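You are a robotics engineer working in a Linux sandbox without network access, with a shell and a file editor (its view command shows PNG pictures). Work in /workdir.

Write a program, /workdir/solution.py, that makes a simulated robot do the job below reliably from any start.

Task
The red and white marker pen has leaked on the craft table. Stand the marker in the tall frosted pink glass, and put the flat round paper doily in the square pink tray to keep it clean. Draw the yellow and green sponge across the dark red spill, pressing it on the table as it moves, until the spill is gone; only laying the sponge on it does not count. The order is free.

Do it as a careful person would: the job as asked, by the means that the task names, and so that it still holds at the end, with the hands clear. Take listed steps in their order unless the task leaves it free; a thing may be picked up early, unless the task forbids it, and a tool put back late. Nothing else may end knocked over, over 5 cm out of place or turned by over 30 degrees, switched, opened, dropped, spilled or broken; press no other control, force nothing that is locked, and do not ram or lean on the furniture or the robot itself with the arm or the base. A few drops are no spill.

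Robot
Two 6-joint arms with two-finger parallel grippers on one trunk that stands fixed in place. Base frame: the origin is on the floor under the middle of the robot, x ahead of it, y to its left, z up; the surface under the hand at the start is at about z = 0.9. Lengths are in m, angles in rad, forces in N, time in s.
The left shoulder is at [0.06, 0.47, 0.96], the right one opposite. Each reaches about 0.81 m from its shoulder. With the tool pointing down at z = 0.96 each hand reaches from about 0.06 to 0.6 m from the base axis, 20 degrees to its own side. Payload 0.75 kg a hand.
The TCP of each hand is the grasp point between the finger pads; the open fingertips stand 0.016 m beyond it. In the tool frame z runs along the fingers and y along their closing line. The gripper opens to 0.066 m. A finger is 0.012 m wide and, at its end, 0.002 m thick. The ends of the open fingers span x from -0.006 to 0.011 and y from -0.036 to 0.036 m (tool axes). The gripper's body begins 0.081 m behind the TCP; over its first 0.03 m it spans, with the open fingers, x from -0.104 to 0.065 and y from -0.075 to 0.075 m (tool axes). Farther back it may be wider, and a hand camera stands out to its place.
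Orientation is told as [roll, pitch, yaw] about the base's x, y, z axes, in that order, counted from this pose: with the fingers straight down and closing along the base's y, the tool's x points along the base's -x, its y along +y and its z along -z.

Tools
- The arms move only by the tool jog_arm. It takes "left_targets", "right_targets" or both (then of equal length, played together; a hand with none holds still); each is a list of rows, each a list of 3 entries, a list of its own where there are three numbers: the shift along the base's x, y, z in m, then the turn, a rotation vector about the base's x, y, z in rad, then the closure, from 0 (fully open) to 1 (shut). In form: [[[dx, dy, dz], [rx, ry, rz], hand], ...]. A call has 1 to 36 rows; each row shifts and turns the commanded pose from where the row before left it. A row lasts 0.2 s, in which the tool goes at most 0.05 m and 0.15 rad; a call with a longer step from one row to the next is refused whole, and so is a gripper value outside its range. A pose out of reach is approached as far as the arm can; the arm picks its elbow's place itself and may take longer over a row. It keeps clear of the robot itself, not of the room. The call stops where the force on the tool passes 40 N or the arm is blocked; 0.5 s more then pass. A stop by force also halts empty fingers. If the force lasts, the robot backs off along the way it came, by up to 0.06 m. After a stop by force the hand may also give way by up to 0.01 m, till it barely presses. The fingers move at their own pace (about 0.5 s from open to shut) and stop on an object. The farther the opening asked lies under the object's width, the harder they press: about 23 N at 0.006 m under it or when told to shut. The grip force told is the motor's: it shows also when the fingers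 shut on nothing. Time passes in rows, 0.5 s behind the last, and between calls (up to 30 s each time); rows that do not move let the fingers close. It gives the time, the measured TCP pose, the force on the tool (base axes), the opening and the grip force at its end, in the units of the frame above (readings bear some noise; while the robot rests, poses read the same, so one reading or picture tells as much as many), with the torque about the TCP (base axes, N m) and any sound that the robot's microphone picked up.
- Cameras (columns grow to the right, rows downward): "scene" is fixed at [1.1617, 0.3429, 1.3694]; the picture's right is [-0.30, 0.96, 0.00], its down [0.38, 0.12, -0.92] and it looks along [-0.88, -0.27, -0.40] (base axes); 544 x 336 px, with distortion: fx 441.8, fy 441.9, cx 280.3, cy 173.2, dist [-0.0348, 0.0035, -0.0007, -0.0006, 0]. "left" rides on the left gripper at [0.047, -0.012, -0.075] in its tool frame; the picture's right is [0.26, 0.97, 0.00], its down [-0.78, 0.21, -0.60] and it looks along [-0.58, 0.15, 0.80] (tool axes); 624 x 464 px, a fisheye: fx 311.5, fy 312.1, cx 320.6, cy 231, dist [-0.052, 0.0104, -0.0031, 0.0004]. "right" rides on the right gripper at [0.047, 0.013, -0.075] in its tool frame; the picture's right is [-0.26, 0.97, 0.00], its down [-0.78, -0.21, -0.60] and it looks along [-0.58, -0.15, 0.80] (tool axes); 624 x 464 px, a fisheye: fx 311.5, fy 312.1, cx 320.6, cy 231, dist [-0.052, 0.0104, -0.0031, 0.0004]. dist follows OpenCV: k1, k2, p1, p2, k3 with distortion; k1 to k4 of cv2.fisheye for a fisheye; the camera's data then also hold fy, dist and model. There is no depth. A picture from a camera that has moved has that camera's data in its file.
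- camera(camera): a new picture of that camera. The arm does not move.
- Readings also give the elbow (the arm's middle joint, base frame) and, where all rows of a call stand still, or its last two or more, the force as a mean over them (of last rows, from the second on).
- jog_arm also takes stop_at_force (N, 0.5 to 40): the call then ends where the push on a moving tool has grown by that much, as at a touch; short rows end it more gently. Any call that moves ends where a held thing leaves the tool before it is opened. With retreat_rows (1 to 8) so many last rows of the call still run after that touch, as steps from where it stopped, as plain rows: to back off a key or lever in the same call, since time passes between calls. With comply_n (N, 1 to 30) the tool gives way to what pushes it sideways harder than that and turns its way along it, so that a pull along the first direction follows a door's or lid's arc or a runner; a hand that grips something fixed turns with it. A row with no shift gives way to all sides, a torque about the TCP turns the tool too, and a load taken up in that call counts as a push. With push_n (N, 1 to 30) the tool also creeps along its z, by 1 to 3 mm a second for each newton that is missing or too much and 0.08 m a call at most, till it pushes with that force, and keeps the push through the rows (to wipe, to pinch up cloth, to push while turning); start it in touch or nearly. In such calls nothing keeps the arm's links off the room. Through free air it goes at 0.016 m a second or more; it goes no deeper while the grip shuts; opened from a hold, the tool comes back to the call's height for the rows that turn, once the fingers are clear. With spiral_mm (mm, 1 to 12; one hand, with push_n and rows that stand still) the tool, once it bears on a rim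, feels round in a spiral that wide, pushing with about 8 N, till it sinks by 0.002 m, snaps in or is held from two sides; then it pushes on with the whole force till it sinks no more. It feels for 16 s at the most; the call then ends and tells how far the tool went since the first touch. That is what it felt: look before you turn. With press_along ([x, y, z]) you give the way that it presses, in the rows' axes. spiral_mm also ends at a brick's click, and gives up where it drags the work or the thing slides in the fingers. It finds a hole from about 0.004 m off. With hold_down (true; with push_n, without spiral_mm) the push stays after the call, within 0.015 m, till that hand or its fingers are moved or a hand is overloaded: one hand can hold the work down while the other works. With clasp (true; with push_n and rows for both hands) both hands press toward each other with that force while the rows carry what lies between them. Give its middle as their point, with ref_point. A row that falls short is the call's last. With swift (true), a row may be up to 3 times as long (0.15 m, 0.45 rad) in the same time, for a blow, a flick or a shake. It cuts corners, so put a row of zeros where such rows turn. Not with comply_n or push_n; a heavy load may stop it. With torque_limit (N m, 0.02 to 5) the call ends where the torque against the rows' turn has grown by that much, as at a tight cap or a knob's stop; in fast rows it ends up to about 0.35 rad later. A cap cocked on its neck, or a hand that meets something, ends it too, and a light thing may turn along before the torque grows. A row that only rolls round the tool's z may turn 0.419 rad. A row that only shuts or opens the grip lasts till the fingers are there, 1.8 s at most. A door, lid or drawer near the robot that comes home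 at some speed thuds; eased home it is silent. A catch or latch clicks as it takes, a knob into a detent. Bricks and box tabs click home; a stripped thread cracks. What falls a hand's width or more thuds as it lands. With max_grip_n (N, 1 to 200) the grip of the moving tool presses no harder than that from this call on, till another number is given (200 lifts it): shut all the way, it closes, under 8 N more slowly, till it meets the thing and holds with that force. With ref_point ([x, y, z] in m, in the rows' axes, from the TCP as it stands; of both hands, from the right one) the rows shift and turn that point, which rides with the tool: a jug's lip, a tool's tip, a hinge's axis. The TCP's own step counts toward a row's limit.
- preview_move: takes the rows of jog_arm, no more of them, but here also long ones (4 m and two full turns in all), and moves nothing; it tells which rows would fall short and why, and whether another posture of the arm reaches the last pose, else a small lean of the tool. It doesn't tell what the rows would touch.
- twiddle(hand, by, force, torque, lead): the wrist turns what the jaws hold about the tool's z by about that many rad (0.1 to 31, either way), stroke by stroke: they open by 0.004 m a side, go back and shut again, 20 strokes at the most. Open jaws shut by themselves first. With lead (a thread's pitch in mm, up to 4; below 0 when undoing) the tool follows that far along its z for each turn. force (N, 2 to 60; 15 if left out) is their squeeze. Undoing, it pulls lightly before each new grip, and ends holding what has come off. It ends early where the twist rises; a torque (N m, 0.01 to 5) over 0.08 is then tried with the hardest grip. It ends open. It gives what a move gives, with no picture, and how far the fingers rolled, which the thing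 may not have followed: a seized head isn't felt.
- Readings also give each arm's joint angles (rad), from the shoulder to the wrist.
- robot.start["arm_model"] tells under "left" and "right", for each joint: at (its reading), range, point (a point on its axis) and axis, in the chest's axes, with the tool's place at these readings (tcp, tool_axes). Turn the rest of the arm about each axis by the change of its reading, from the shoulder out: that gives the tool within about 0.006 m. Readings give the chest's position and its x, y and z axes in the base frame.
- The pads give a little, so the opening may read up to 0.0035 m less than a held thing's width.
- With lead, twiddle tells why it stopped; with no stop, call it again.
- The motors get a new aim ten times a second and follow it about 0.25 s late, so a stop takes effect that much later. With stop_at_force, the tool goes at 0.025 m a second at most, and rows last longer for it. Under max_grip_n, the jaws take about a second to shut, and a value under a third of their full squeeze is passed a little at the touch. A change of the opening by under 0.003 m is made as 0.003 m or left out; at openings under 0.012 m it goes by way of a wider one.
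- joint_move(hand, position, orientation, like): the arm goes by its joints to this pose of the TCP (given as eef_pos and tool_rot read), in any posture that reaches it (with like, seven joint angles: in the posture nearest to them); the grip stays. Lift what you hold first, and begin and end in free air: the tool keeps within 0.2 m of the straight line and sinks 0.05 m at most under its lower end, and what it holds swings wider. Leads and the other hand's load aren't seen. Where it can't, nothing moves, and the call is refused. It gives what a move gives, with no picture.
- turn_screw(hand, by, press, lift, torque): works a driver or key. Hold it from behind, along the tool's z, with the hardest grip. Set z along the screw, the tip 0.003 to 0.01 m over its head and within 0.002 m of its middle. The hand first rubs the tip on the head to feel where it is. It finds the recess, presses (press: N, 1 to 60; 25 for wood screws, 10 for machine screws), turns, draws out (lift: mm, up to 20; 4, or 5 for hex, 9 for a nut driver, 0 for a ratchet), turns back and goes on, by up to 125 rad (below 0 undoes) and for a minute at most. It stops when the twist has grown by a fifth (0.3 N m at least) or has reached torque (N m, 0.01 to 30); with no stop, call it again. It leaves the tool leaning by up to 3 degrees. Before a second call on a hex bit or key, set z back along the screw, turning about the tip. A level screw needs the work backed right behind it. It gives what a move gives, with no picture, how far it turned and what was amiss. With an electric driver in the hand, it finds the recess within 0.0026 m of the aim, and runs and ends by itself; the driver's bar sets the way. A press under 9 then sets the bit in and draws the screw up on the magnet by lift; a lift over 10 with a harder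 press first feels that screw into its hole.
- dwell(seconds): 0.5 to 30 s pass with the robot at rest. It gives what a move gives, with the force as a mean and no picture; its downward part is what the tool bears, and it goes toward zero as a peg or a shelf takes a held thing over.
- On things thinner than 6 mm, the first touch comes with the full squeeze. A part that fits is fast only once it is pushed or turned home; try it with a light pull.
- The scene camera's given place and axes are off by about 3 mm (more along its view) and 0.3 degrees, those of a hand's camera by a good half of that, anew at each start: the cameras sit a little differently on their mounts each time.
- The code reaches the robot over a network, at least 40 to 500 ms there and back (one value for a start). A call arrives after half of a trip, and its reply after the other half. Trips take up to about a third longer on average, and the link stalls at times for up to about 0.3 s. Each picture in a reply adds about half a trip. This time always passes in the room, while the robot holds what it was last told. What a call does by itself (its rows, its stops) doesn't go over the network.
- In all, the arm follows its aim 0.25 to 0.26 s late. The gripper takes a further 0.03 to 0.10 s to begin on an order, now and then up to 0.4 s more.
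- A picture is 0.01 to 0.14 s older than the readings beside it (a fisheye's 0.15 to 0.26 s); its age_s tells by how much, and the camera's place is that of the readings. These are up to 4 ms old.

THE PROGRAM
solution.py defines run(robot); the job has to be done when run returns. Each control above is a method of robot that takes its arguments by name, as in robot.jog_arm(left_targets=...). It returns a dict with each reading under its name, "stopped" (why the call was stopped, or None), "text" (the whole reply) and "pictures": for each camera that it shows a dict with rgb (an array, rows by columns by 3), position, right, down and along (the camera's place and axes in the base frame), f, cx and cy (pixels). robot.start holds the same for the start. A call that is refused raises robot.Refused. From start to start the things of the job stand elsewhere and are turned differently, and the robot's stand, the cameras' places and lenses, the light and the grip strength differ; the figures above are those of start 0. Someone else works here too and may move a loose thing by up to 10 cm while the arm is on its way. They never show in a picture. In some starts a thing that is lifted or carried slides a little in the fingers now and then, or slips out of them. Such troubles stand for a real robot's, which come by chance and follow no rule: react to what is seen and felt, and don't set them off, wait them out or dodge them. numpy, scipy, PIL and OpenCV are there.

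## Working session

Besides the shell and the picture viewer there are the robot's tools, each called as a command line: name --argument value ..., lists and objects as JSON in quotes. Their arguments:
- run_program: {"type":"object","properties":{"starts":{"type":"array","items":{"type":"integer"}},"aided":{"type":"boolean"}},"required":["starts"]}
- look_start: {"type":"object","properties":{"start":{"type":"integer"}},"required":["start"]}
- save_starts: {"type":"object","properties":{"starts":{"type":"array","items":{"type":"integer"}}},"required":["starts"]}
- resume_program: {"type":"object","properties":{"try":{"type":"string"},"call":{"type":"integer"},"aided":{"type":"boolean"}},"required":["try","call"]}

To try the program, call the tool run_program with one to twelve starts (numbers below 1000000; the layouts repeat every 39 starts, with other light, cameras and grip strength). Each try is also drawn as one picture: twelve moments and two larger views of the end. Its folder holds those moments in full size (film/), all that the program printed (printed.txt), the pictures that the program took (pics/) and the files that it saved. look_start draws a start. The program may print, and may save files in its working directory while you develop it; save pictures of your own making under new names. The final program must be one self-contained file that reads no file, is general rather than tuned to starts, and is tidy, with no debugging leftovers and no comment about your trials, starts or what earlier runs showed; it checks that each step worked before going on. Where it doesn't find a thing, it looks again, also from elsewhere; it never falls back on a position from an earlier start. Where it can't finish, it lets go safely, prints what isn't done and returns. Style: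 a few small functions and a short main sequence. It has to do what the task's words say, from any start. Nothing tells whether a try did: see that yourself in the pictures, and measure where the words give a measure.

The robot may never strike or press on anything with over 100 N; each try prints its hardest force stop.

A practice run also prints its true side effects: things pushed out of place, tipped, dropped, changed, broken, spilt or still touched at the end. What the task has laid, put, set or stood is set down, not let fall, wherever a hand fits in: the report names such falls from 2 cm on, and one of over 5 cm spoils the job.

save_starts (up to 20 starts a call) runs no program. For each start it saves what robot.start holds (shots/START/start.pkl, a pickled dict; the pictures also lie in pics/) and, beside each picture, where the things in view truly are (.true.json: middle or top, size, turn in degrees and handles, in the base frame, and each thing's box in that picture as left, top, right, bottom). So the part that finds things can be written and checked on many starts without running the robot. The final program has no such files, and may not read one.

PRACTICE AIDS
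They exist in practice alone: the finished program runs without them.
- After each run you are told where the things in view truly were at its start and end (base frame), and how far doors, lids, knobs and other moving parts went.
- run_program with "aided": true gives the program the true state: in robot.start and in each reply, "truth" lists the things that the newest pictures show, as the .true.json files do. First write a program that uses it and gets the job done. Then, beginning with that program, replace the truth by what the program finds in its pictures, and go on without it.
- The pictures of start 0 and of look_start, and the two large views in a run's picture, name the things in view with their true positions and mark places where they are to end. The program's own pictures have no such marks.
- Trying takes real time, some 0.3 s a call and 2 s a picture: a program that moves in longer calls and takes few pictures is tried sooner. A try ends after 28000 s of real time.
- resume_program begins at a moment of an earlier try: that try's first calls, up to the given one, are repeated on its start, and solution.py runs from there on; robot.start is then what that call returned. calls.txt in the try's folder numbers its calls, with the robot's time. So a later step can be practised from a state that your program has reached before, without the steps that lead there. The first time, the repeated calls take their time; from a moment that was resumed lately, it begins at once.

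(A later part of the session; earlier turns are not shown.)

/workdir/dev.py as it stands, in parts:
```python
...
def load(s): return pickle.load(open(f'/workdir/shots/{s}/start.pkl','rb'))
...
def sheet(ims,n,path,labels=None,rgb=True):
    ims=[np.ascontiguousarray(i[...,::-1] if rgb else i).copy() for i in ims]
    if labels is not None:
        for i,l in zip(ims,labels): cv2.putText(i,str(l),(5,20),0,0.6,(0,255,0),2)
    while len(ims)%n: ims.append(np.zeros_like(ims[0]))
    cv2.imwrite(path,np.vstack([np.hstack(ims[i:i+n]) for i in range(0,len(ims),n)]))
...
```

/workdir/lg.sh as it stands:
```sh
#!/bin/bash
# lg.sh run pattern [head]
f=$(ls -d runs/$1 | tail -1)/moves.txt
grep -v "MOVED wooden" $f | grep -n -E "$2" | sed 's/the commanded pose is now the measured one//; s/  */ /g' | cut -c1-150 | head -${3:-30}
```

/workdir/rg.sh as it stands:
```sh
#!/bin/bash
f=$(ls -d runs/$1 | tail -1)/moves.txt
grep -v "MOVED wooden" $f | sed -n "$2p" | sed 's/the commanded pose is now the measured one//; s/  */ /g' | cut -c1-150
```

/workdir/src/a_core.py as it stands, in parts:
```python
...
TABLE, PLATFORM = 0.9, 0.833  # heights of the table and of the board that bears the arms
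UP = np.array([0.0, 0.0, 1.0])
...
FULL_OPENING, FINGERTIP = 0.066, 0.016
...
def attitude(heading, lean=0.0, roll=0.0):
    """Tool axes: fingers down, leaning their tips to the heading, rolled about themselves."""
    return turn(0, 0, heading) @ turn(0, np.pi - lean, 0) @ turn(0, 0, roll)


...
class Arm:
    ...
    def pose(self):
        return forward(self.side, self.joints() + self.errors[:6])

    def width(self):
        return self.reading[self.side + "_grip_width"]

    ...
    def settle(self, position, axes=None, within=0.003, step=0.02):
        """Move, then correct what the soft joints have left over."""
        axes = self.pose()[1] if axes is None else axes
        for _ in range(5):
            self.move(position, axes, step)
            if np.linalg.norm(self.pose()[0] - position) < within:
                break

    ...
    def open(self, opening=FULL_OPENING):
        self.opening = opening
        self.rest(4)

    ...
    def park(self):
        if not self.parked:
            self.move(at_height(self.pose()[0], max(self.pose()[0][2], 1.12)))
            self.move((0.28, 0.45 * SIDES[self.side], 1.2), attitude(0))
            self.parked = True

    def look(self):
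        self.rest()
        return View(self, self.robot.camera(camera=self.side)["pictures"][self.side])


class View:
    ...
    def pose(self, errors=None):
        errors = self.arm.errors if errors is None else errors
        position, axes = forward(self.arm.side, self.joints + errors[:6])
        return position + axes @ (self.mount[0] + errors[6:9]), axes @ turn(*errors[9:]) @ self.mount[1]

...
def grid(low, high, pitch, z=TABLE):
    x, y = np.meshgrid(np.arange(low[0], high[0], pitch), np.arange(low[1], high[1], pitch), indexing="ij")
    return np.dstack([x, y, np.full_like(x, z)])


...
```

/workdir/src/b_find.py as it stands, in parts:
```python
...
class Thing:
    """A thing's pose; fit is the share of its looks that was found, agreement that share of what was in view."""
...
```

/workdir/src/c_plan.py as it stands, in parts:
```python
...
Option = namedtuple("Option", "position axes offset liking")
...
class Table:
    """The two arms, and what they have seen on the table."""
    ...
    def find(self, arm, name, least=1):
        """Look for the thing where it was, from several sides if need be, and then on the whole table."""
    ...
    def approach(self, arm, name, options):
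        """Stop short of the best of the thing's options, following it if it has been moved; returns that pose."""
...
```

```bash
cd /workdir; cat > pk.py <<'E'
"""pk.py run ncols scale n1 n2 ... : pictures by my call numbers"""
import sys,glob,cv2,pickle,os,numpy as np
from dev import sheet
ims=[];lab=[]
n=int(sys.argv[1]); sc=float(sys.argv[2])
for a in sys.argv[3:]:
    if 'start' in a:
        d=sorted(glob.glob(f'/workdir/runs/{a}'))[-1]; L=pickle.load(open(d+'/log.pkl','rb'))
        fs=sorted((f for f in glob.glob(d+'/pics/*.png') if not os.path.basename(f).startswith('000')),key=lambda f:int(os.path.basename(f).split('_')[0])); continue
    i=min(range(len(L)),key=lambda i:abs(L[i]['n']-int(a))); im=cv2.imread(fs[i])
    im=cv2.copyMakeBorder(im,0,464-im.shape[0],0,624-im.shape[1],0)
    ims.append(cv2.resize(im,None,fx=sc,fy=sc,interpolation=cv2.INTER_AREA)); lab.append(f"{os.path.basename(d)[9:]}:{L[i]['n']}")
sheet(ims,n,'/workdir/pics/v.png',lab,rgb=False)
E
sed -i 's/fs=sorted(f for f in glob.glob(d+.\/pics\/\*.png.) if not os.path.basename(f).startswith(.000.))/fs=sorted((f for f in glob.glob(d+"\/pics\/*.png") if not os.path.basename(f).startswith("000")),key=lambda f:int(os.path.basename(f).split("_")[0]))/' off.py; grep -n "fs=" off.py
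./rg.sh 016_start7 70,75; ./lg.sh 016_start22 "glass|pen " 14; ./lg.sh 016_start7 "tray" 14;  python3 pk.py 3 0.7 016_start7 70 016_start0 310 016_start22 458 520
```

```text
10:    fs=sorted((f for f in glob.glob(d+"/pics/*.png") if not os.path.basename(f).startswith("000")),key=lambda f:int(os.path.basename(f).split("_")[0]))
67 r t=124.6 11 [ 0.5153 -0.3535 1.0844] [-0.03 0.44 -0.9 ] F [5.1, 0.4, 7.9] w 0.0451 0.0 
68 r t=125.9 3 [ 0.5156 -0.3547 0.9771] [-0.03 0.44 -0.9 ] F [3.5, -1.2, 5.8] w 0.0451 0.0 
69 r t=127.0 2 [ 0.5153 -0.3548 0.9756] [-0.03 0.44 -0.9 ] F [3.6, -0.3, 6.5] w 0.0451 0.0 
70 camera right
 # fit marker 1 fit 0.29 agr 0.36 [ 0.508 -0.266] 98 true [0.504, -0.275, 0.909] 93.0 0
 # part marker 1 fit 0.29 agr 0.36 [ 0.508 -0.266] 97 true [0.504, -0.275, 0.909] 93.0 0
94: # fit glass 2 fit 0.26 agr 0.54 [ 0.384 -0.337] 0 true [0.39, -0.337, 0.958] -123.0 0
114: # pen 0.98 -0.01 -0.0 mid [ 0.5311 -0.2317 0.945 ] [ 0.79 0.61 -0.04] true [0.533, -0.233, 0.945] 37.0 4
120: # fit glass 1 fit 0.19 agr 0.35 [ 0.38 -0.334] 0 true [0.39, -0.337, 0.958] -123.0 0
121: # part glass 1 fit 0.19 agr 0.35 [ 0.38 -0.335] 0 true [0.39, -0.337, 0.958] -123.0 0
125: # fit glass 1 fit 0.32 agr 0.48 [ 0.382 -0.338] 0 true [0.39, -0.337, 0.958] -123.0 0
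130: # fit glass 1 fit 0.17 agr 0.33 [ 0.38 -0.334] 0 true [0.39, -0.337, 0.958] -123.0 0
131: # part glass 1 fit 0.17 agr 0.33 [ 0.38 -0.334] 0 true [0.39, -0.337, 0.958] -123.0 0
135: # fit glass 1 fit 0.30 agr 0.46 [ 0.381 -0.338] 0 true [0.39, -0.337, 0.958] -123.0 0
140: # fit glass 1 fit 0.18 agr 0.36 [ 0.38 -0.333] 0 true [0.39, -0.337, 0.958] -123.0 0
141: # part glass 1 fit 0.19 agr 0.36 [ 0.38 -0.333] 0 true [0.39, -0.337, 0.958] -123.0 0
145: # fit glass 1 fit 0.28 agr 0.44 [ 0.381 -0.338] 0 true [0.39, -0.337, 0.958] -123.0 0
150: # fit glass 1 fit 0.19 agr 0.35 [ 0.381 -0.335] 0 true [0.39, -0.337, 0.958] -123.0 0
151: # part glass 1 fit 0.19 agr 0.35 [ 0.381 -0.335] 0 true [0.39, -0.337, 0.958] -123.0 0
155: # fit glass 1 fit 0.27 agr 0.43 [ 0.381 -0.338] 0 true [0.39, -0.337, 0.958] -123.0 0
320: # fit tray 1 fit 0.72 agr 0.96 [0.44 0.308] -44 true [0.438, 0.305, 0.911] -45.0 0
364: # fit tray 1 fit 0.49 agr 0.86 [0.466 0.28 ] -45 true [0.438, 0.305, 0.911] -45.0 0
369: # fit tray 1 fit 0.55 agr 0.95 [0.439 0.308] -45 true [0.438, 0.305, 0.911] -45.0 0
375: # fit tray 1 fit 0.48 agr 0.83 [0.464 0.283] -45 true [0.438, 0.305, 0.911] -45.0 0
380: # fit tray 1 fit 0.57 agr 0.93 [0.44 0.308] -44 true [0.438, 0.305, 0.911] -45.0 0
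386: # fit tray 1 fit 0.48 agr 0.89 [0.465 0.281] -46 true [0.438, 0.305, 0.911] -45.0 0
391: # fit tray 1 fit 0.54 agr 0.94 [0.439 0.308] -44 true [0.438, 0.305, 0.911] -45.0 0
397: # fit tray 1 fit 0.49 agr 0.87 [0.464 0.282] -46 true [0.438, 0.305, 0.911] -45.0 0
402: # fit tray 1 fit 0.57 agr 0.94 [0.439 0.308] -45 true [0.438, 0.305, 0.911] -45.0 0
437: # fit tray 1 fit 0.55 agr 0.95 [0.436 0.31 ] -44 true [0.438, 0.305, 0.911] -45.0 0
453: # fit tray 2 fit 0.88 agr 0.95 [0.439 0.309] -45 true [0.438, 0.305, 0.911] -45.0 0
```

View /workdir/pics/v.png

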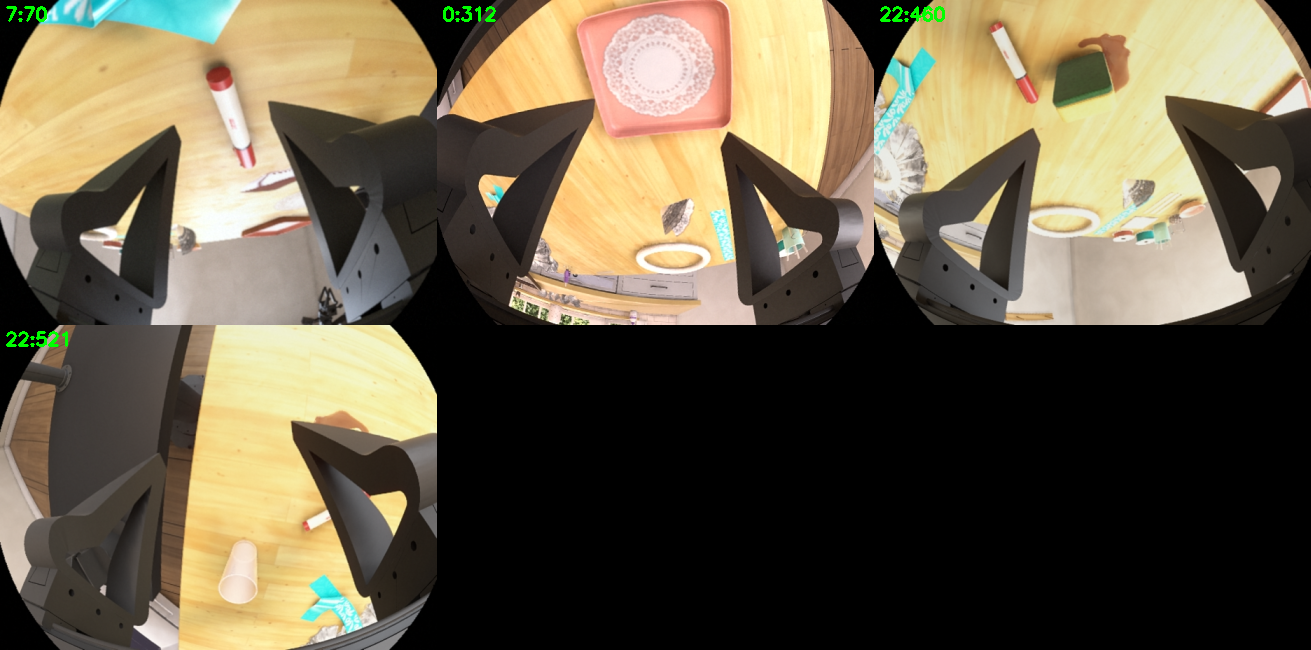

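```bash
cd /workdir; python3 pk.py 4 0.55 016_start0 243 267 291 304 016_start7 369 396 423 460 016_start5 78 90 016_start22 105 113; ./lg.sh 016_start5 "fit sponge|MOVED sponge" 6; ./rg.sh 016_start5 176,200
```

```text
192: # fit sponge 1 fit 0.72 agr 0.80 [ 0.295 -0.052] 32 true [0.293, -0.051, 0.916] 
199: # fit sponge 1 fit 0.58 agr 0.62 [ 0.295 -0.052] 32 true [0.293, -0.051, 0.916] 
214: # MOVED sponge [0.329, -0.138, 0.924] [0.328, -0.139, 0.971] 
217: # MOVED sponge [0.328, -0.139, 0.972] [0.329, -0.134, 1.103] 
219: # MOVED sponge [0.329, -0.134, 1.103] [0.32, -0.146, 1.146] 
223: # fit sponge 1 fit 0.48 agr 0.50 [ 0.257 -0.114] -41 true [0.32, -0.146, 1.147] 
153 r t=230.3 1 [ 0.3013 -0.4457 1.1983] [ 0.03 0.1 -0.99] F [3.3, 1.0, -6.3] w 0.0656 0.2 
154 r t=232.6 8 [ 0.2813 -0.4488 1.2042] [ 0.01 -0.03 -1. ] F [12.8, 0.7, 12.6] w 0.0656 0.0 
155 l t=235.2 10 [0.3413 0.1024 1.1152] [ 0.12 -0.15 -0.98] F [-10.5, 14.2, -9.9] w 0.066 0.0 
156 l t=236.3 2 [0.3417 0.101 1.1153] [ 0.12 -0.16 -0.98] F [-11.4, 14.6, -9.7] w 0.066 0.0 
157 camera left
 # fit doily 1 fit 0.48 agr 0.93 [0.383 0.05 ] 0 true [0.38, 0.049, 0.9] 
158 l t=237.9 3 [0.3876 0.1693 1.1081] [ 0.01 -0.01 -1. ] F [-16.5, 14.2, -13.6] w 0.066 0.1 
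159 l t=239.0 2 [0.3878 0.1697 1.1082] [ 0.01 -0.01 -1. ] F [-15.6, 13.0, -12.8] w 0.066 0.1 
160 camera left
 # fit tray 1 fit 0.72 agr 0.95 [0.395 0.17 ] -9 true [0.391, 0.171, 0.911] 81.0 0
 # route [ 0.27 -0.02 0.9 ]
161 l t=240.5 1 [0.3885 0.1708 1.1197] [ 0.01 -0.01 -1. ] F [-17.4, 14.2, -14.5] w 0.066 0.0 
162 l t=243.1 8 [0.2878 0.4492 1.2027] [-0.01 -0. -1. ] F [6.9, -1.8, 4.4] w 0.066 0.0 
163 r t=245.8 10 [ 0.2731 -0.0861 1.1374] [ 0.05 0.08 -1. ] F [-10.0, -18.9, -15.0] w 0.0656 0.1 
164 r t=246.9 2 [ 0.2732 -0.0849 1.1372] [ 0.05 0.09 -1. ] F [-10.5, -19.5, -14.7] w 0.0656 0.1 
165 camera right
 # fit sponge 1 fit 0.72 agr 0.80 [ 0.295 -0.052] 32 true [0.293, -0.051, 0.916] 
166 r t=248.8 4 [ 0.2732 -0.0847 1.1375] [ 0.05 0.09 -1. ] F [-8.1, -17.2, -12.7] w 0.0656 0.1 
 # best 0.73 [ 0.2966 -0.0509 0.9294] [ 0.13 0.08 -0.99]
167 r t=250.4 4 [ 0.2869 -0.056 1.0865] [ 0.13 0.08 -0.99] F [2.3, 3.5, 8.5] w 0.0656 0.0 
168 r t=251.7 3 [ 0.288 -0.0531 0.9874] [ 0.13 0.08 -0.99] F [2.0, 4.2, 6.8] w 0.0656 0.0 
169 r t=252.8 2 [ 0.2878 -0.0537 0.9858] [ 0.13 0.08 -0.99] F [1.6, 4.2, 6.6] w 0.0656 0.1 
170 camera right
 # fit sponge 1 fit 0.58 agr 0.62 [ 0.295 -0.052] 32 true [0.293, -0.051, 0.916] 
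171 r t=254.2 2 [ 0.2961 -0.0519 0.9568] [ 0.13 0.08 -0.99] F [1.0, 3.7, 6.5] w 0.0656 0.0 
```

View /workdir/pics/v.png

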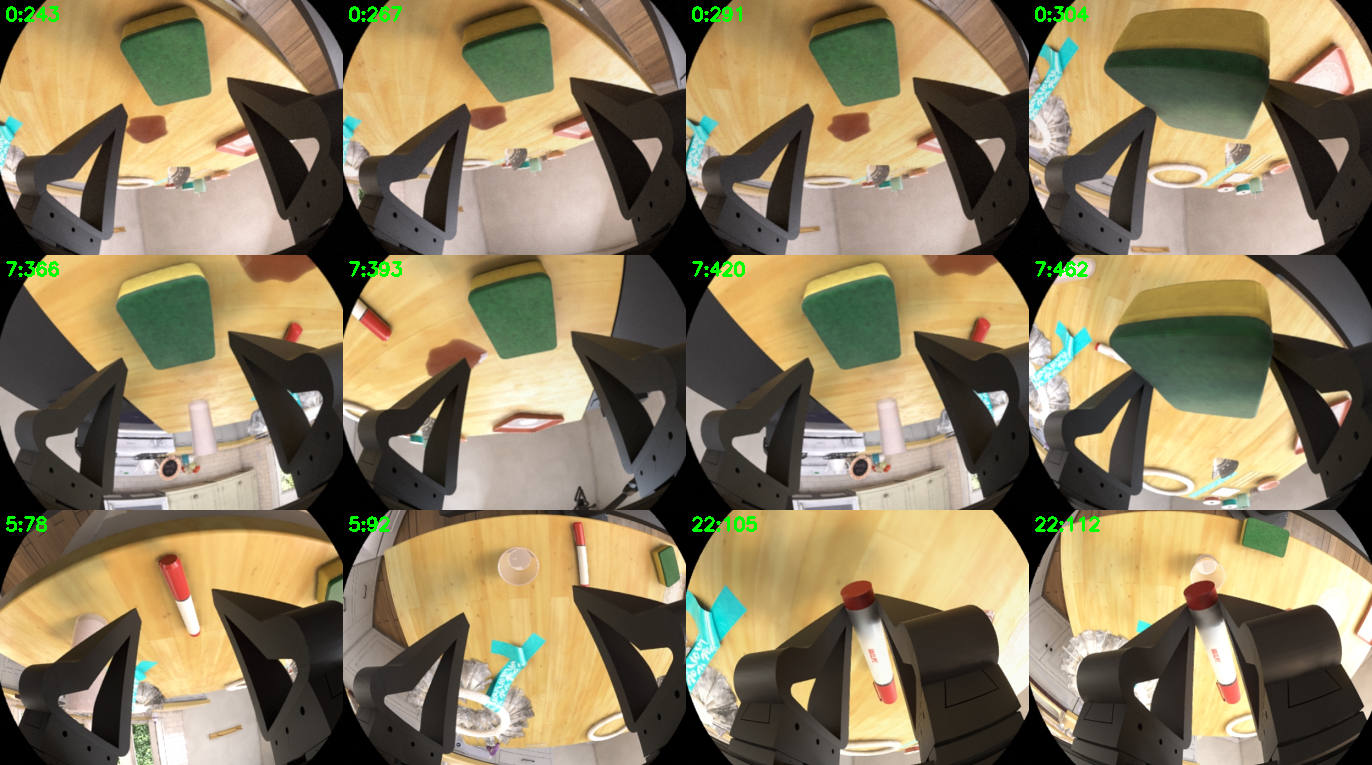

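```bash
cd /workdir; cat > emb.py <<'E'
"""write src/y_emb.py: calibrations and places of earlier runs, for experiments only"""
import pickle,glob,numpy as np,sys
out={}
for d in sorted(glob.glob('/workdir/runs/01[6-9]_*')):
    try: L=pickle.load(open(d+'/log.pkl','rb'))
    except Exception: continue
    if len(L)<17 or not L[16].get('things'): continue
    e=L[16]; key=tuple(np.round(L[0]['pic']['f'],1).ravel().tolist())
    out[key[0]]=([a.round(5).tolist() for a in e['errors']],{k:(v[1].round(4).tolist(),round(float(v[2]),3)) for k,v in e['things'].items()})
open('/workdir/src/y_emb.py','w').write(f'''

EMB = {out}
def embedded(robot):
    table = Table(robot); errors, things = EMB[round(robot.start["pictures"]["left"]["f"], 1)]
    for arm, e in zip(table.arms, errors): arm.errors = np.array(e)
    table.things = {{k: Thing(k, v[0], v[1]) for k, v in things.items()}}
    d = table.things["doily"].place; table.edge = d[0] - 0.15
    g = grid(d + (0.02, -0.22, 0), d + (0.15, -0.1, 0), 0.004).reshape(-1, 3); c = d + (0.085, -0.16, 0)
    table.spill = table.clutter = g[np.hypot((g - c)[:, 0] / 0.055, (g - c)[:, 1] / 0.039) < 1]
    for arm in table.arms: arm.park()
    return table
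''')
print(list(out))
E
python3 emb.py
cat > mk.sh <<'E'
#!/bin/bash
cd /workdir; cat src/a_core.py src/b_find.py src/c_plan.py src/d_steps.py src/e_doily.py ${1:+src/y_emb.py} src/${1:-x_main}.py src/z_log.py > solution.py; python3 -c "import solution"
E
cat > src/x_e1.py <<'E'

def sp(): return np.array(TRUTH['sponge']['centre'])
def safe(f, *a, **k):
    try: f(*a, **k)
    except Failed as e: print('(stop)', end=' ')
def run(robot):
    table = embedded(robot); arm = table.right; ff = lambda: arm.reading['right_finger_force']
    for lean, tip, opening in ((0.15, 0.005, 0.066), (0.15, 0.005, 0.054), (0.45, 0.005, 0.054), (0.45, 0.005, 0.048), (0.45, 0.012, 0.054), (0.45, 0.012, 0.048), (0.15, 0.018, 0.054), (0.75, 0.005, 0.05), (0.45, 0.005, 0.04)):
        def grips(s):
            for end in (0, 1):
                axes = attitude(s.yaw + end * np.pi, lean)
                p = s.place - axes @ (0.003, 0, FINGERTIP - 0.009); p[2] = TABLE + tip - (axes @ (0.011, 0, FINGERTIP))[2]
                yield Option(p, axes, -0.06 * axes[:, 2], 0)
        table.find(arm, "sponge")
        position, axes = table.approach(arm, "sponge", grips)
        s0 = sp()
        arm.settle(position + 0.03 * UP, axes, within=0.0015)
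        safe(arm.settle, position, axes, step=0.01, within=0.002)
        print(f"lean {lean} tip {tip} op {opening}: straddle F {ff()} d {(sp() - s0).round(3)}", end=' ')
        safe(arm.open, opening); z0 = arm.pose()[0][2]
        print(f"| grip w {arm.width()} F {ff()} d {(sp() - s0).round(3)}", end=' ')
        safe(arm.shift, 0.05 * UP)
        print(f"| lifted F {ff()} slid {(sp() - s0)[2] - (arm.pose()[0][2] - z0):.3f}", end=' ')
        safe(arm.settle, position, axes, step=0.01)
        safe(arm.open)
        print(f"| open w {arm.width()} F {ff()}", end=' ')
        safe(arm.shift, 0.07 * UP)
        print(f"| after d {(sp() - s0).round(3)}")
        for k in range(4):
            if sp()[2] < 0.925: break
            safe(arm.settle, position + (0.0 + 0.006 * k) * UP, axes, step=0.01)
            safe(arm.open, 0.058 if k < 2 else 0.03); safe(arm.open); safe(arm.shift, 0.07 * UP)
            print(f"   retry {k} d {(sp() - s0).round(3)} w {arm.width()} F {ff()}")
        if sp()[2] > 0.925: arm.look(); return
E
./mk.sh x_e1
```

```text
[311.5]
```

run_program --starts '[0,7]' --aided true

```text
start 0: the program ran to its end; ended at 75 s after 54 calls; force stops 0; side effects: sponge tipped; picture: runs/017_start0/film.png
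truly, at the start (base frame, m): marker pen middle [0.539, -0.223, 0.909], turned -1.0 degrees; pink tumbler top [0.32, -0.364, 0.909], turned -69.0 degrees; flat paper doily middle [0.43, 0.049, 0.9], its own corners [[0.479, 0.118, 0.9], [0.36, 0.098, 0.9], [0.38, -0.02, 0.9], [0.499, 0.0, 0.9]], 100% lying open; doily tray middle [0.484, 0.179, 0.911], turned 76.0 degrees; sponge middle [0.337, -0.153, 0.916]; frosted glass middle [0.32, -0.364, 0.958], turned -69.0 degrees; hanging ribbon middle [0.632, -0.457, 0.921], its own corners [[0.531, -0.392, 0.9], [0.554, -0.362, 0.9], [0.582, -0.497, 0.9], [0.546, -0.488, 0.9]], 54% lying open
truly, at the end (base frame, m): marker pen middle [0.539, -0.223, 0.909], turned -1.0 degrees; pink tumbler top [0.32, -0.364, 0.909], turned -69.0 degrees; flat paper doily middle [0.43, 0.049, 0.9], its own corners [[0.479, 0.118, 0.9], [0.36, 0.098, 0.9], [0.38, -0.02, 0.9], [0.499, 0.0, 0.9]], 100% lying open; doily tray middle [0.484, 0.179, 0.911], turned 76.0 degrees; sponge middle [0.344, -0.152, 0.933]; frosted glass middle [0.32, -0.364, 0.958], turned -69.0 degrees; hanging ribbon middle [0.632, -0.457, 0.921], its own corners [[0.531, -0.392, 0.9], [0.554, -0.362, 0.9], [0.582, -0.497, 0.9], [0.546, -0.488, 0.9]], 54% lying open
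lean 0.15 tip 0.005 op 0.066: straddle F 0.1 d [0.001 0.008 0.017] | grip w 0.0659 F 0.1 d [0.002 0.007 0.017] | lifted F 0.0 slid -0.008 | open w 0.0659 F 0.1 | after d [0.002 0.007 0.017]
   retry 0 d [0.002 0.007 0.017] w 0.0659 F 0.1
   retry 1 d [0.002 0.007 0.017] w 0.0659 F 0.1
   retry 2 d [0.006 0.002 0.017] w 0.0659 F 0.0
   retry 3 d [0.007 0.001 0.017] w 0.0659 F 0.1

start 7: the program ran to its end; ended at 74 s after 51 calls; force stops 0; side effects: sponge is still touched; picture: runs/017_start7/film.png
truly, at the start (base frame, m): marker pen middle [0.504, -0.275, 0.909], turned 93.0 degrees; pink tumbler top [0.36, -0.433, 0.909], turned 105.0 degrees; flat paper doily middle [0.38, 0.05, 0.9], its own corners [[0.429, 0.119, 0.9], [0.31, 0.099, 0.9], [0.331, -0.02, 0.9], [0.45, 0.001, 0.9]], 100% lying open; doily tray middle [0.438, 0.305, 0.911], turned -45.0 degrees; sponge middle [0.348, -0.174, 0.916]; frosted glass middle [0.36, -0.433, 0.958], turned 105.0 degrees; hanging ribbon middle [0.582, -0.457, 0.921], its own corners [[0.48, -0.392, 0.9], [0.504, -0.362, 0.9], [0.532, -0.497, 0.9], [0.495, -0.488, 0.9]], 54% lying open
truly, at the end (base frame, m): marker pen middle [0.504, -0.275, 0.909], turned 93.0 degrees; pink tumbler top [0.36, -0.433, 0.909], turned 105.0 degrees; flat paper doily middle [0.38, 0.05, 0.9], its own corners [[0.429, 0.119, 0.9], [0.31, 0.099, 0.9], [0.331, -0.02, 0.9], [0.45, 0.001, 0.9]], 100% lying open; doily tray middle [0.438, 0.305, 0.911], turned -45.0 degrees; sponge middle [0.348, -0.172, 0.968]; frosted glass middle [0.36, -0.433, 0.958], turned 105.0 degrees; hanging ribbon middle [0.582, -0.457, 0.921], its own corners [[0.48, -0.392, 0.9], [0.504, -0.362, 0.9], [0.532, -0.497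, 0.9], [0.495, -0.488, 0.9]], 54% lying open
lean 0.15 tip 0.005 op 0.066: straddle F 0.0 d [0. 0. 0.] | grip w 0.066 F 0.1 d [0. 0. 0.] | lifted F 0.1 slid -0.031 | open w 0.066 F 0.1 | after d [ 0.001 -0.004  0.061]
   retry 0 d [-0.002 -0.002  0.063] w 0.066 F 0.7
   retry 1 d [-0.002 -0.002  0.065] w 0.0658 F 0.9
(stop)    retry 2 d [-0.001 -0.003  0.059] w 0.066 F 0.0
(stop)    retry 3 d [0.    0.002 0.05 ] w 0.066 F 0.1
```

```bash
cd /workdir; ls; wc -l src/*.py; cat mk.sh; cat src/a_core.py
```

```text
ba.py
ba2.py
ba3.py
ba4.py
baT_0.pkl
baT_1.pkl
baT_12.pkl
baT_22.pkl
ba_0.pkl
ba_1.pkl
ba_12.pkl
ba_22.pkl
col.pkl
dev.py
emb.py
ev.py
fitbox.py
kin.py
lg.sh
mk.sh
mock.py
off.py
ov.py
pics
pk.py
pv.py
rg.sh
runs
shots
solution.py
src
src_v1
start0
t.py
tilt.py
x1.py
xlib.py
  287 src/a_core.py
  152 src/b_find.py
  193 src/c_plan.py
  243 src/d_steps.py
  127 src/e_doily.py
   34 src/x_e1.py
   30 src/x_main.py
    9 src/x_survey.py
   12 src/y_emb.py
   55 src/z_log.py
 1142 total
#!/bin/bash
cd /workdir; cat src/a_core.py src/b_find.py src/c_plan.py src/d_steps.py src/e_doily.py ${1:+src/y_emb.py} src/${1:-x_main}.py src/z_log.py > solution.py; python3 -c "import solution"
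"""Stand the marker in the glass, wipe up the spill, and lay the doily in the tray."""
import itertools
from collections import namedtuple

import cv2
import numpy as np
from scipy import ndimage
from scipy.optimize import least_squares, minimize
from scipy.spatial.transform import Rotation

TABLE, PLATFORM = 0.9, 0.833  # heights of the table and of the board that bears the arms
UP = np.array([0.0, 0.0, 1.0])
SIDES = {"left": 1, "right": -1}
UPPER_ARM, FOREARM, HAND, ELBOW_BEND = 0.3058, 0.3, 0.2, 0.196
LOWEST, HIGHEST = np.array([(-2.9, 2.9), (-1.2, 1.15), (0.75, 2.8), (-2.8, 2.8), (0.25, 2.1), (-2.95, 2.95)]).T  # joints
FULL_OPENING, FINGERTIP = 0.066, 0.016


class Failed(Exception):
    """A step did not work; the text says why."""


# ---------------------------------------------------------------- geometry

def turn(x, y, z):
    return Rotation.from_rotvec([x, y, z]).as_matrix()


def toward(angle):
    return np.array([np.cos(angle), np.sin(angle), 0.0])


def bearing(vector):
    return np.arctan2(vector[1], vector[0])


def at_height(point, z):
    return np.array([point[0], point[1], z])


def attitude(heading, lean=0.0, roll=0.0):
    """Tool axes: fingers down, leaning their tips to the heading, rolled about themselves."""
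    return turn(0, 0, heading) @ turn(0, np.pi - lean, 0) @ turn(0, 0, roll)


def shoulder(side):
    return np.array([0.06, 0.47 * SIDES[side], 0.96])


def forward(side, q):
    """Position and axes of the tool at these joint angles."""
    upper = Rotation.from_euler("ZY", [q[0], q[1] + ELBOW_BEND]).as_matrix()
    fore = Rotation.from_euler("ZY", [q[0], q[1] + q[2]]).as_matrix()
    axes = fore @ Rotation.from_euler("ZYZ", q[3:]).as_matrix()
    return shoulder(side) + UPPER_ARM * upper[:, 2] + FOREARM * fore[:, 2] + HAND * axes[:, 2], axes


def inverse(side, position, axes, least_bend=0.0):
    """Joint angles that bring the tool to this pose, or as near as it gets with the elbow bent that much."""
    wrist = position - HAND * axes[:, 2] - shoulder(side)
    cosine = (wrist @ wrist - UPPER_ARM ** 2 - FOREARM ** 2) / (2 * UPPER_ARM * FOREARM)
    elbow = max(np.arccos(np.clip(cosine, -1, 1)), least_bend)
    lift = (np.arctan2(np.hypot(*wrist[:2]), wrist[2])
            - np.arctan2(FOREARM * np.sin(elbow), UPPER_ARM + FOREARM * np.cos(elbow)))
    fore = Rotation.from_euler("ZY", [bearing(wrist), lift + elbow]).as_matrix()
    hand = Rotation.from_matrix(fore.T @ axes).as_euler("ZYZ")
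    return np.r_[bearing(wrist), lift - ELBOW_BEND, elbow + ELBOW_BEND, hand]


def ease(side, position, axes):
    """How far this pose keeps from the arm's limits, in rad; below zero it is out of reach."""
    q = inverse(side, position, axes)
    return min(*(q - LOWEST), *(HIGHEST - q))


# ---------------------------------------------------------------- arms and cameras

class Arm:
    """One arm, moved in true coordinates once its errors are known."""

    def __init__(self, robot, side):
        self.robot, self.side, self.reading = robot, side, robot.start
        self.errors = np.zeros(12)  # six joint zeros, then the camera's shift and turn on its mount
        self.opening, self.parked = FULL_OPENING, False
        self.held, self.source = None, None  # the name of the thing in the hand, and the pose it was taken at
        self.load = []  # balls (x, y, z, radius) in the tool's axes that fill that thing

    def joints(self):
        axes = Rotation.from_euler("xyz", self.reading[self.side + "_tool_rot"]).as_matrix() @ attitude(0)
        return inverse(self.side, np.array(self.reading[self.side + "_eef_pos"]), axes)

    def pose(self):
        return forward(self.side, self.joints() + self.errors[:6])

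    def width(self):
        return self.reading[self.side + "_grip_width"]

    def holding(self):
        return self.width() > self.opening + 0.0006

    def play(self, rows):
        self.parked = False
        for first in range(0, len(rows), 36):
            targets = [[shift.tolist(), spin.tolist(), 1 - self.opening / FULL_OPENING]
                       for shift, spin in rows[first:first + 36]]
            self.reading = self.robot.jog_arm(**{self.side + "_targets": targets})
            if self.reading["stopped"]:
                raise Failed(f"the {self.side} arm stopped: {self.reading['stopped']}")

    def move(self, position, axes=None, step=0.04):
        """Go straight to a pose, turning the hand the way that its joints allow."""
        axes = self.pose()[1] if axes is None else axes
        first, last = self.joints(), inverse(self.side, np.array(position), axes, 0.55) - self.errors[:6]
        last = np.clip(last, LOWEST - 0.05, HIGHEST + 0.05)
        shift = forward(self.side, last)[0] - forward(self.side, first)[0]
        for count in itertools.count(int(np.linalg.norm(shift) / step) + 1):
            way = Rotation.from_matrix([forward(self.side, q)[1] for q in np.linspace(first, last, count + 1)])
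            spins = way[1:] * way[:-1].inv()
            if spins.magnitude().max() < 0.13:
                break
        self.play([(shift / count, spin) for spin in spins.as_rotvec()])

    def settle(self, position, axes=None, within=0.003, step=0.02):
        """Move, then correct what the soft joints have left over."""
        axes = self.pose()[1] if axes is None else axes
        for _ in range(5):
            self.move(position, axes, step)
            if np.linalg.norm(self.pose()[0] - position) < within:
                break

    def shift(self, by, step=0.02):
        self.move(self.pose()[0] + by, step=step)

    def rest(self, rows=2):
        self.play([(np.zeros(3), np.zeros(3))] * rows)

    def open(self, opening=FULL_OPENING):
        self.opening = opening
        self.rest(4)

    def take(self, name, opening, points, radius):
        """Close the fingers on a thing, which balls of this radius round these points fill."""
        self.open(opening)
        if not self.holding():
            raise Failed(f"the fingers missed the {name}")
        self.held, self.source = name, self.pose()
        self.load = [(*point, radius) for point in (np.array(points) - self.source[0]) @ self.source[1]]

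    def park(self):
        if not self.parked:
            self.move(at_height(self.pose()[0], max(self.pose()[0][2], 1.12)))
            self.move((0.28, 0.45 * SIDES[self.side], 1.2), attitude(0))
            self.parked = True

    def look(self):
        self.rest()
        return View(self, self.robot.camera(camera=self.side)["pictures"][self.side])


class View:
    """A picture of a hand's camera, placed by the arm's present calibration."""

    def __init__(self, arm, picture):
        self.arm, self.rgb, self.joints = arm, np.ascontiguousarray(picture["rgb"]), arm.joints()
        self.focal, self.middle = np.array([picture["f"], picture["fy"]]), np.array([picture["cx"], picture["cy"]])
        self.distortion = np.array(picture["dist"], float)
        position, axes = forward(arm.side, self.joints)
        told = np.array([picture["right"], picture["down"], picture["along"]]).T
        self.mount = axes.T @ (picture["position"] - position), Rotation.from_matrix(axes.T @ told).as_matrix()
        self.free, self.colours = self.unhidden(), None

    def pose(self, errors=None):
        errors = self.arm.errors if errors is None else errors
        position, axes = forward(self.arm.side, self.joints + errors[:6])
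        return position + axes @ (self.mount[0] + errors[6:9]), axes @ turn(*errors[9:]) @ self.mount[1]

    def pixels(self, points, errors=None):
        place, axes = self.pose(errors)
        local = (np.asarray(points) - place) @ axes
        radius = np.hypot(local[..., 0], local[..., 1]) + 1e-9
        angle = np.minimum(np.arctan2(radius, local[..., 2]), 1.5)
        bent = angle * np.polyval([*self.distortion[::-1], 1], angle ** 2)
        return local[..., :2] * (bent / radius)[..., None] * self.focal + self.middle

    def unhidden(self):
        """The part of the picture that lies within the lens and is covered neither by a finger nor by the load."""
        position, axes = forward(self.arm.side, self.joints + self.arm.errors[:6])
        free = np.zeros(self.rgb.shape[:2], np.uint8)
        cv2.circle(free, tuple(self.middle.astype(int).tolist()), int(self.focal[0]), 1, -1)
        for sign in (-1, 1):
            corners = np.array([(x, sign * (self.arm.width() / 2 + y), z)
                                for z, xs, ys in ((0.019, (-0.008, 0.013), (-0.002, 0.005)),
                                                  (-0.04, (-0.012, 0.022), (-0.003, 0.034)),
                                                  (-0.08, (-0.012, 0.022), (-0.003, 0.06)))
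                                for x in xs for y in ys])
            for a, b, c in itertools.combinations(corners, 3):
                rim = np.concatenate([np.linspace(p, q, 6) for p, q in ((a, b), (b, c), (c, a))])
                cv2.fillPoly(free, [self.pixels(position + rim @ axes.T).astype(np.int32)], 0)
        free |= cv2.erode((self.rgb[..., 0] > 160).astype(np.uint8), np.ones((7, 7)))  # the fingers are dark
        for *middle, radius in self.arm.load:
            size = self.focal[0] * radius / np.linalg.norm(middle - self.mount[0])
            cv2.circle(free, tuple(self.pixels(position + axes @ middle).astype(int).tolist()), int(size), 0, -1)
        return free

    def sample(self, image, points):
        """The image's values where these points (rows by columns by 3) show in it."""
        where = self.pixels(points).astype(np.float32)
        return cv2.remap(image, where[..., 0], where[..., 1], cv2.INTER_LINEAR)


def grid(low, high, pitch, z=TABLE):
    x, y = np.meshgrid(np.arange(low[0], high[0], pitch), np.arange(low[1], high[1], pitch), indexing="ij")
    return np.dstack([x, y, np.full_like(x, z)])


# ---------------------------------------------------------------- calibration

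def landmarks(view):
    """Marks on the table top: their places, descriptors and rays in the camera's axes."""
    points = grid((0.2, -0.75), (0.85, 0.75), 0.0013)
    place, axes = view.pose()
    grey = cv2.cvtColor(view.sample(view.rgb, points), cv2.COLOR_RGB2GRAY)
    near = np.sum((points - place) ** 2, axis=2) < place[2] - TABLE
    usable = cv2.erode((view.sample(view.free, points) & (grey > 70) & near).astype(np.uint8), np.ones((15, 15)))
    sift = cv2.SIFT_create(contrastThreshold=0.008, edgeThreshold=12)
    upright = {mark.pt: cv2.KeyPoint(*mark.pt, mark.size, 0, mark.response, mark.octave)
               for mark in sift.detect(grey, usable) if mark.size < 25}
    marks, descriptors = sift.compute(grey, list(upright.values()))
    spots = points[0, 0] + 0.0013 * np.array([(mark.pt[1], mark.pt[0], 0) for mark in marks]).reshape(-1, 3)
    return spots[:, :2], descriptors, (spots - place) @ axes


def shared_rays(one, other):
    """Pairs of rays to marks that both pictures show."""
    if min(len(one[0]), len(other[0])) < 10:
        return np.zeros((0, 2, 3))
    allowed = np.linalg.norm(one[0][:, None] - other[0], axis=2) < 0.1
    matches = cv2.BFMatcher().knnMatch(one[1], other[1], 2, allowed.astype(np.uint8))
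    pairs = np.array([(m[0].queryIdx, m[0].trainIdx) for m in matches
                      if len(m) == 2 and m[0].distance < min(0.8 * m[1].distance, 330)])
    if len(pairs) >= 10:
        fits = cv2.findHomography(one[0][pairs[:, 0]], other[0][pairs[:, 1]], cv2.RANSAC, 0.002)[1]
        pairs = pairs[fits[:, 0] > 0] if fits is not None else []
    if len(pairs) < 10:
        return np.zeros((0, 2, 3))
    pairs = pairs[::len(pairs) // 40 + 1]
    return np.stack([one[2][pairs[:, 0]], other[2][pairs[:, 1]]], axis=1)


def calibrate(arms, views):
    """Fit the arms' errors so that all pictures agree on the table; returns the misfit in pixels."""
    marks = [landmarks(view) for view in views]
    shared = {(i, j): shared_rays(marks[i], marks[j]) for i, j in itertools.combinations(range(len(views)), 2)}
    rays = np.concatenate(list(shared.values()))
    owners = np.repeat(list(shared), [len(pairs) for pairs in shared.values()], axis=0)
    spread = np.tile([0.014, 0.006, 0.006, 0.04, 0.04, 0.04, *[0.0012] * 3, *[0.003] * 3], len(arms))
    if len(rays) < 100:
        return np.inf

    def misfit(errors):
        poses = [view.pose(errors.reshape(-1, 12)[arms.index(view.arm)]) for view in views]
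        places, axes = (np.array(part)[owners] for part in zip(*poses))
        sight = np.einsum("nkij,nkj->nki", axes, rays)
        sight *= ((TABLE - places[..., 2]) / sight[..., 2])[..., None]
        blur = np.linalg.norm(sight, axis=2) ** 1.5 / np.sqrt(places[..., 2] - TABLE) / views[0].focal[0]
        return (np.diff(places + sight, axis=1)[:, 0, :2] / np.hypot(*blur.T)[:, None]).ravel()

    errors, weights = np.zeros(len(spread)), 1.0
    for tolerance in (20, 5, 2, 1, 1):
        weights = 0.3 / np.hypot(1, misfit(errors) / tolerance)
        errors = least_squares(lambda e: np.r_[weights * misfit(e), e / spread], errors, x_scale=spread).x
    for arm, own in zip(arms, errors.reshape(-1, 12)):
        arm.errors = own
    return np.median(np.abs(misfit(errors)))


def survey(arm, lower=0.0):
    """Pictures of this arm's half of the table, from postures that show up its errors."""
    sign, views = SIDES[arm.side], []
    for x, y, z, heading, lean in ((0.25, 0.40, 1.20, 0.0, 0.0), (0.43, 0.42, 1.17, 0.0, 0.2),
                                   (0.40, 0.33, 1.15, -1.7, -0.3), (0.40, 0.17, 1.13, -0.3, 0.25),
                                   (0.27, 0.10, 1.14, 0.0, 0.0), (0.37, 0.04, 1.10, -1.2, 0.35),
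                                   (0.36, 0.17, 1.17, 1.2, -0.5), (0.33, 0.28, 1.19, 1.5, -1.1)):
        arm.move((x, sign * y, z - lower), attitude(sign * heading, lean))
        views.append(arm.look())
    arm.park()
    return views
```

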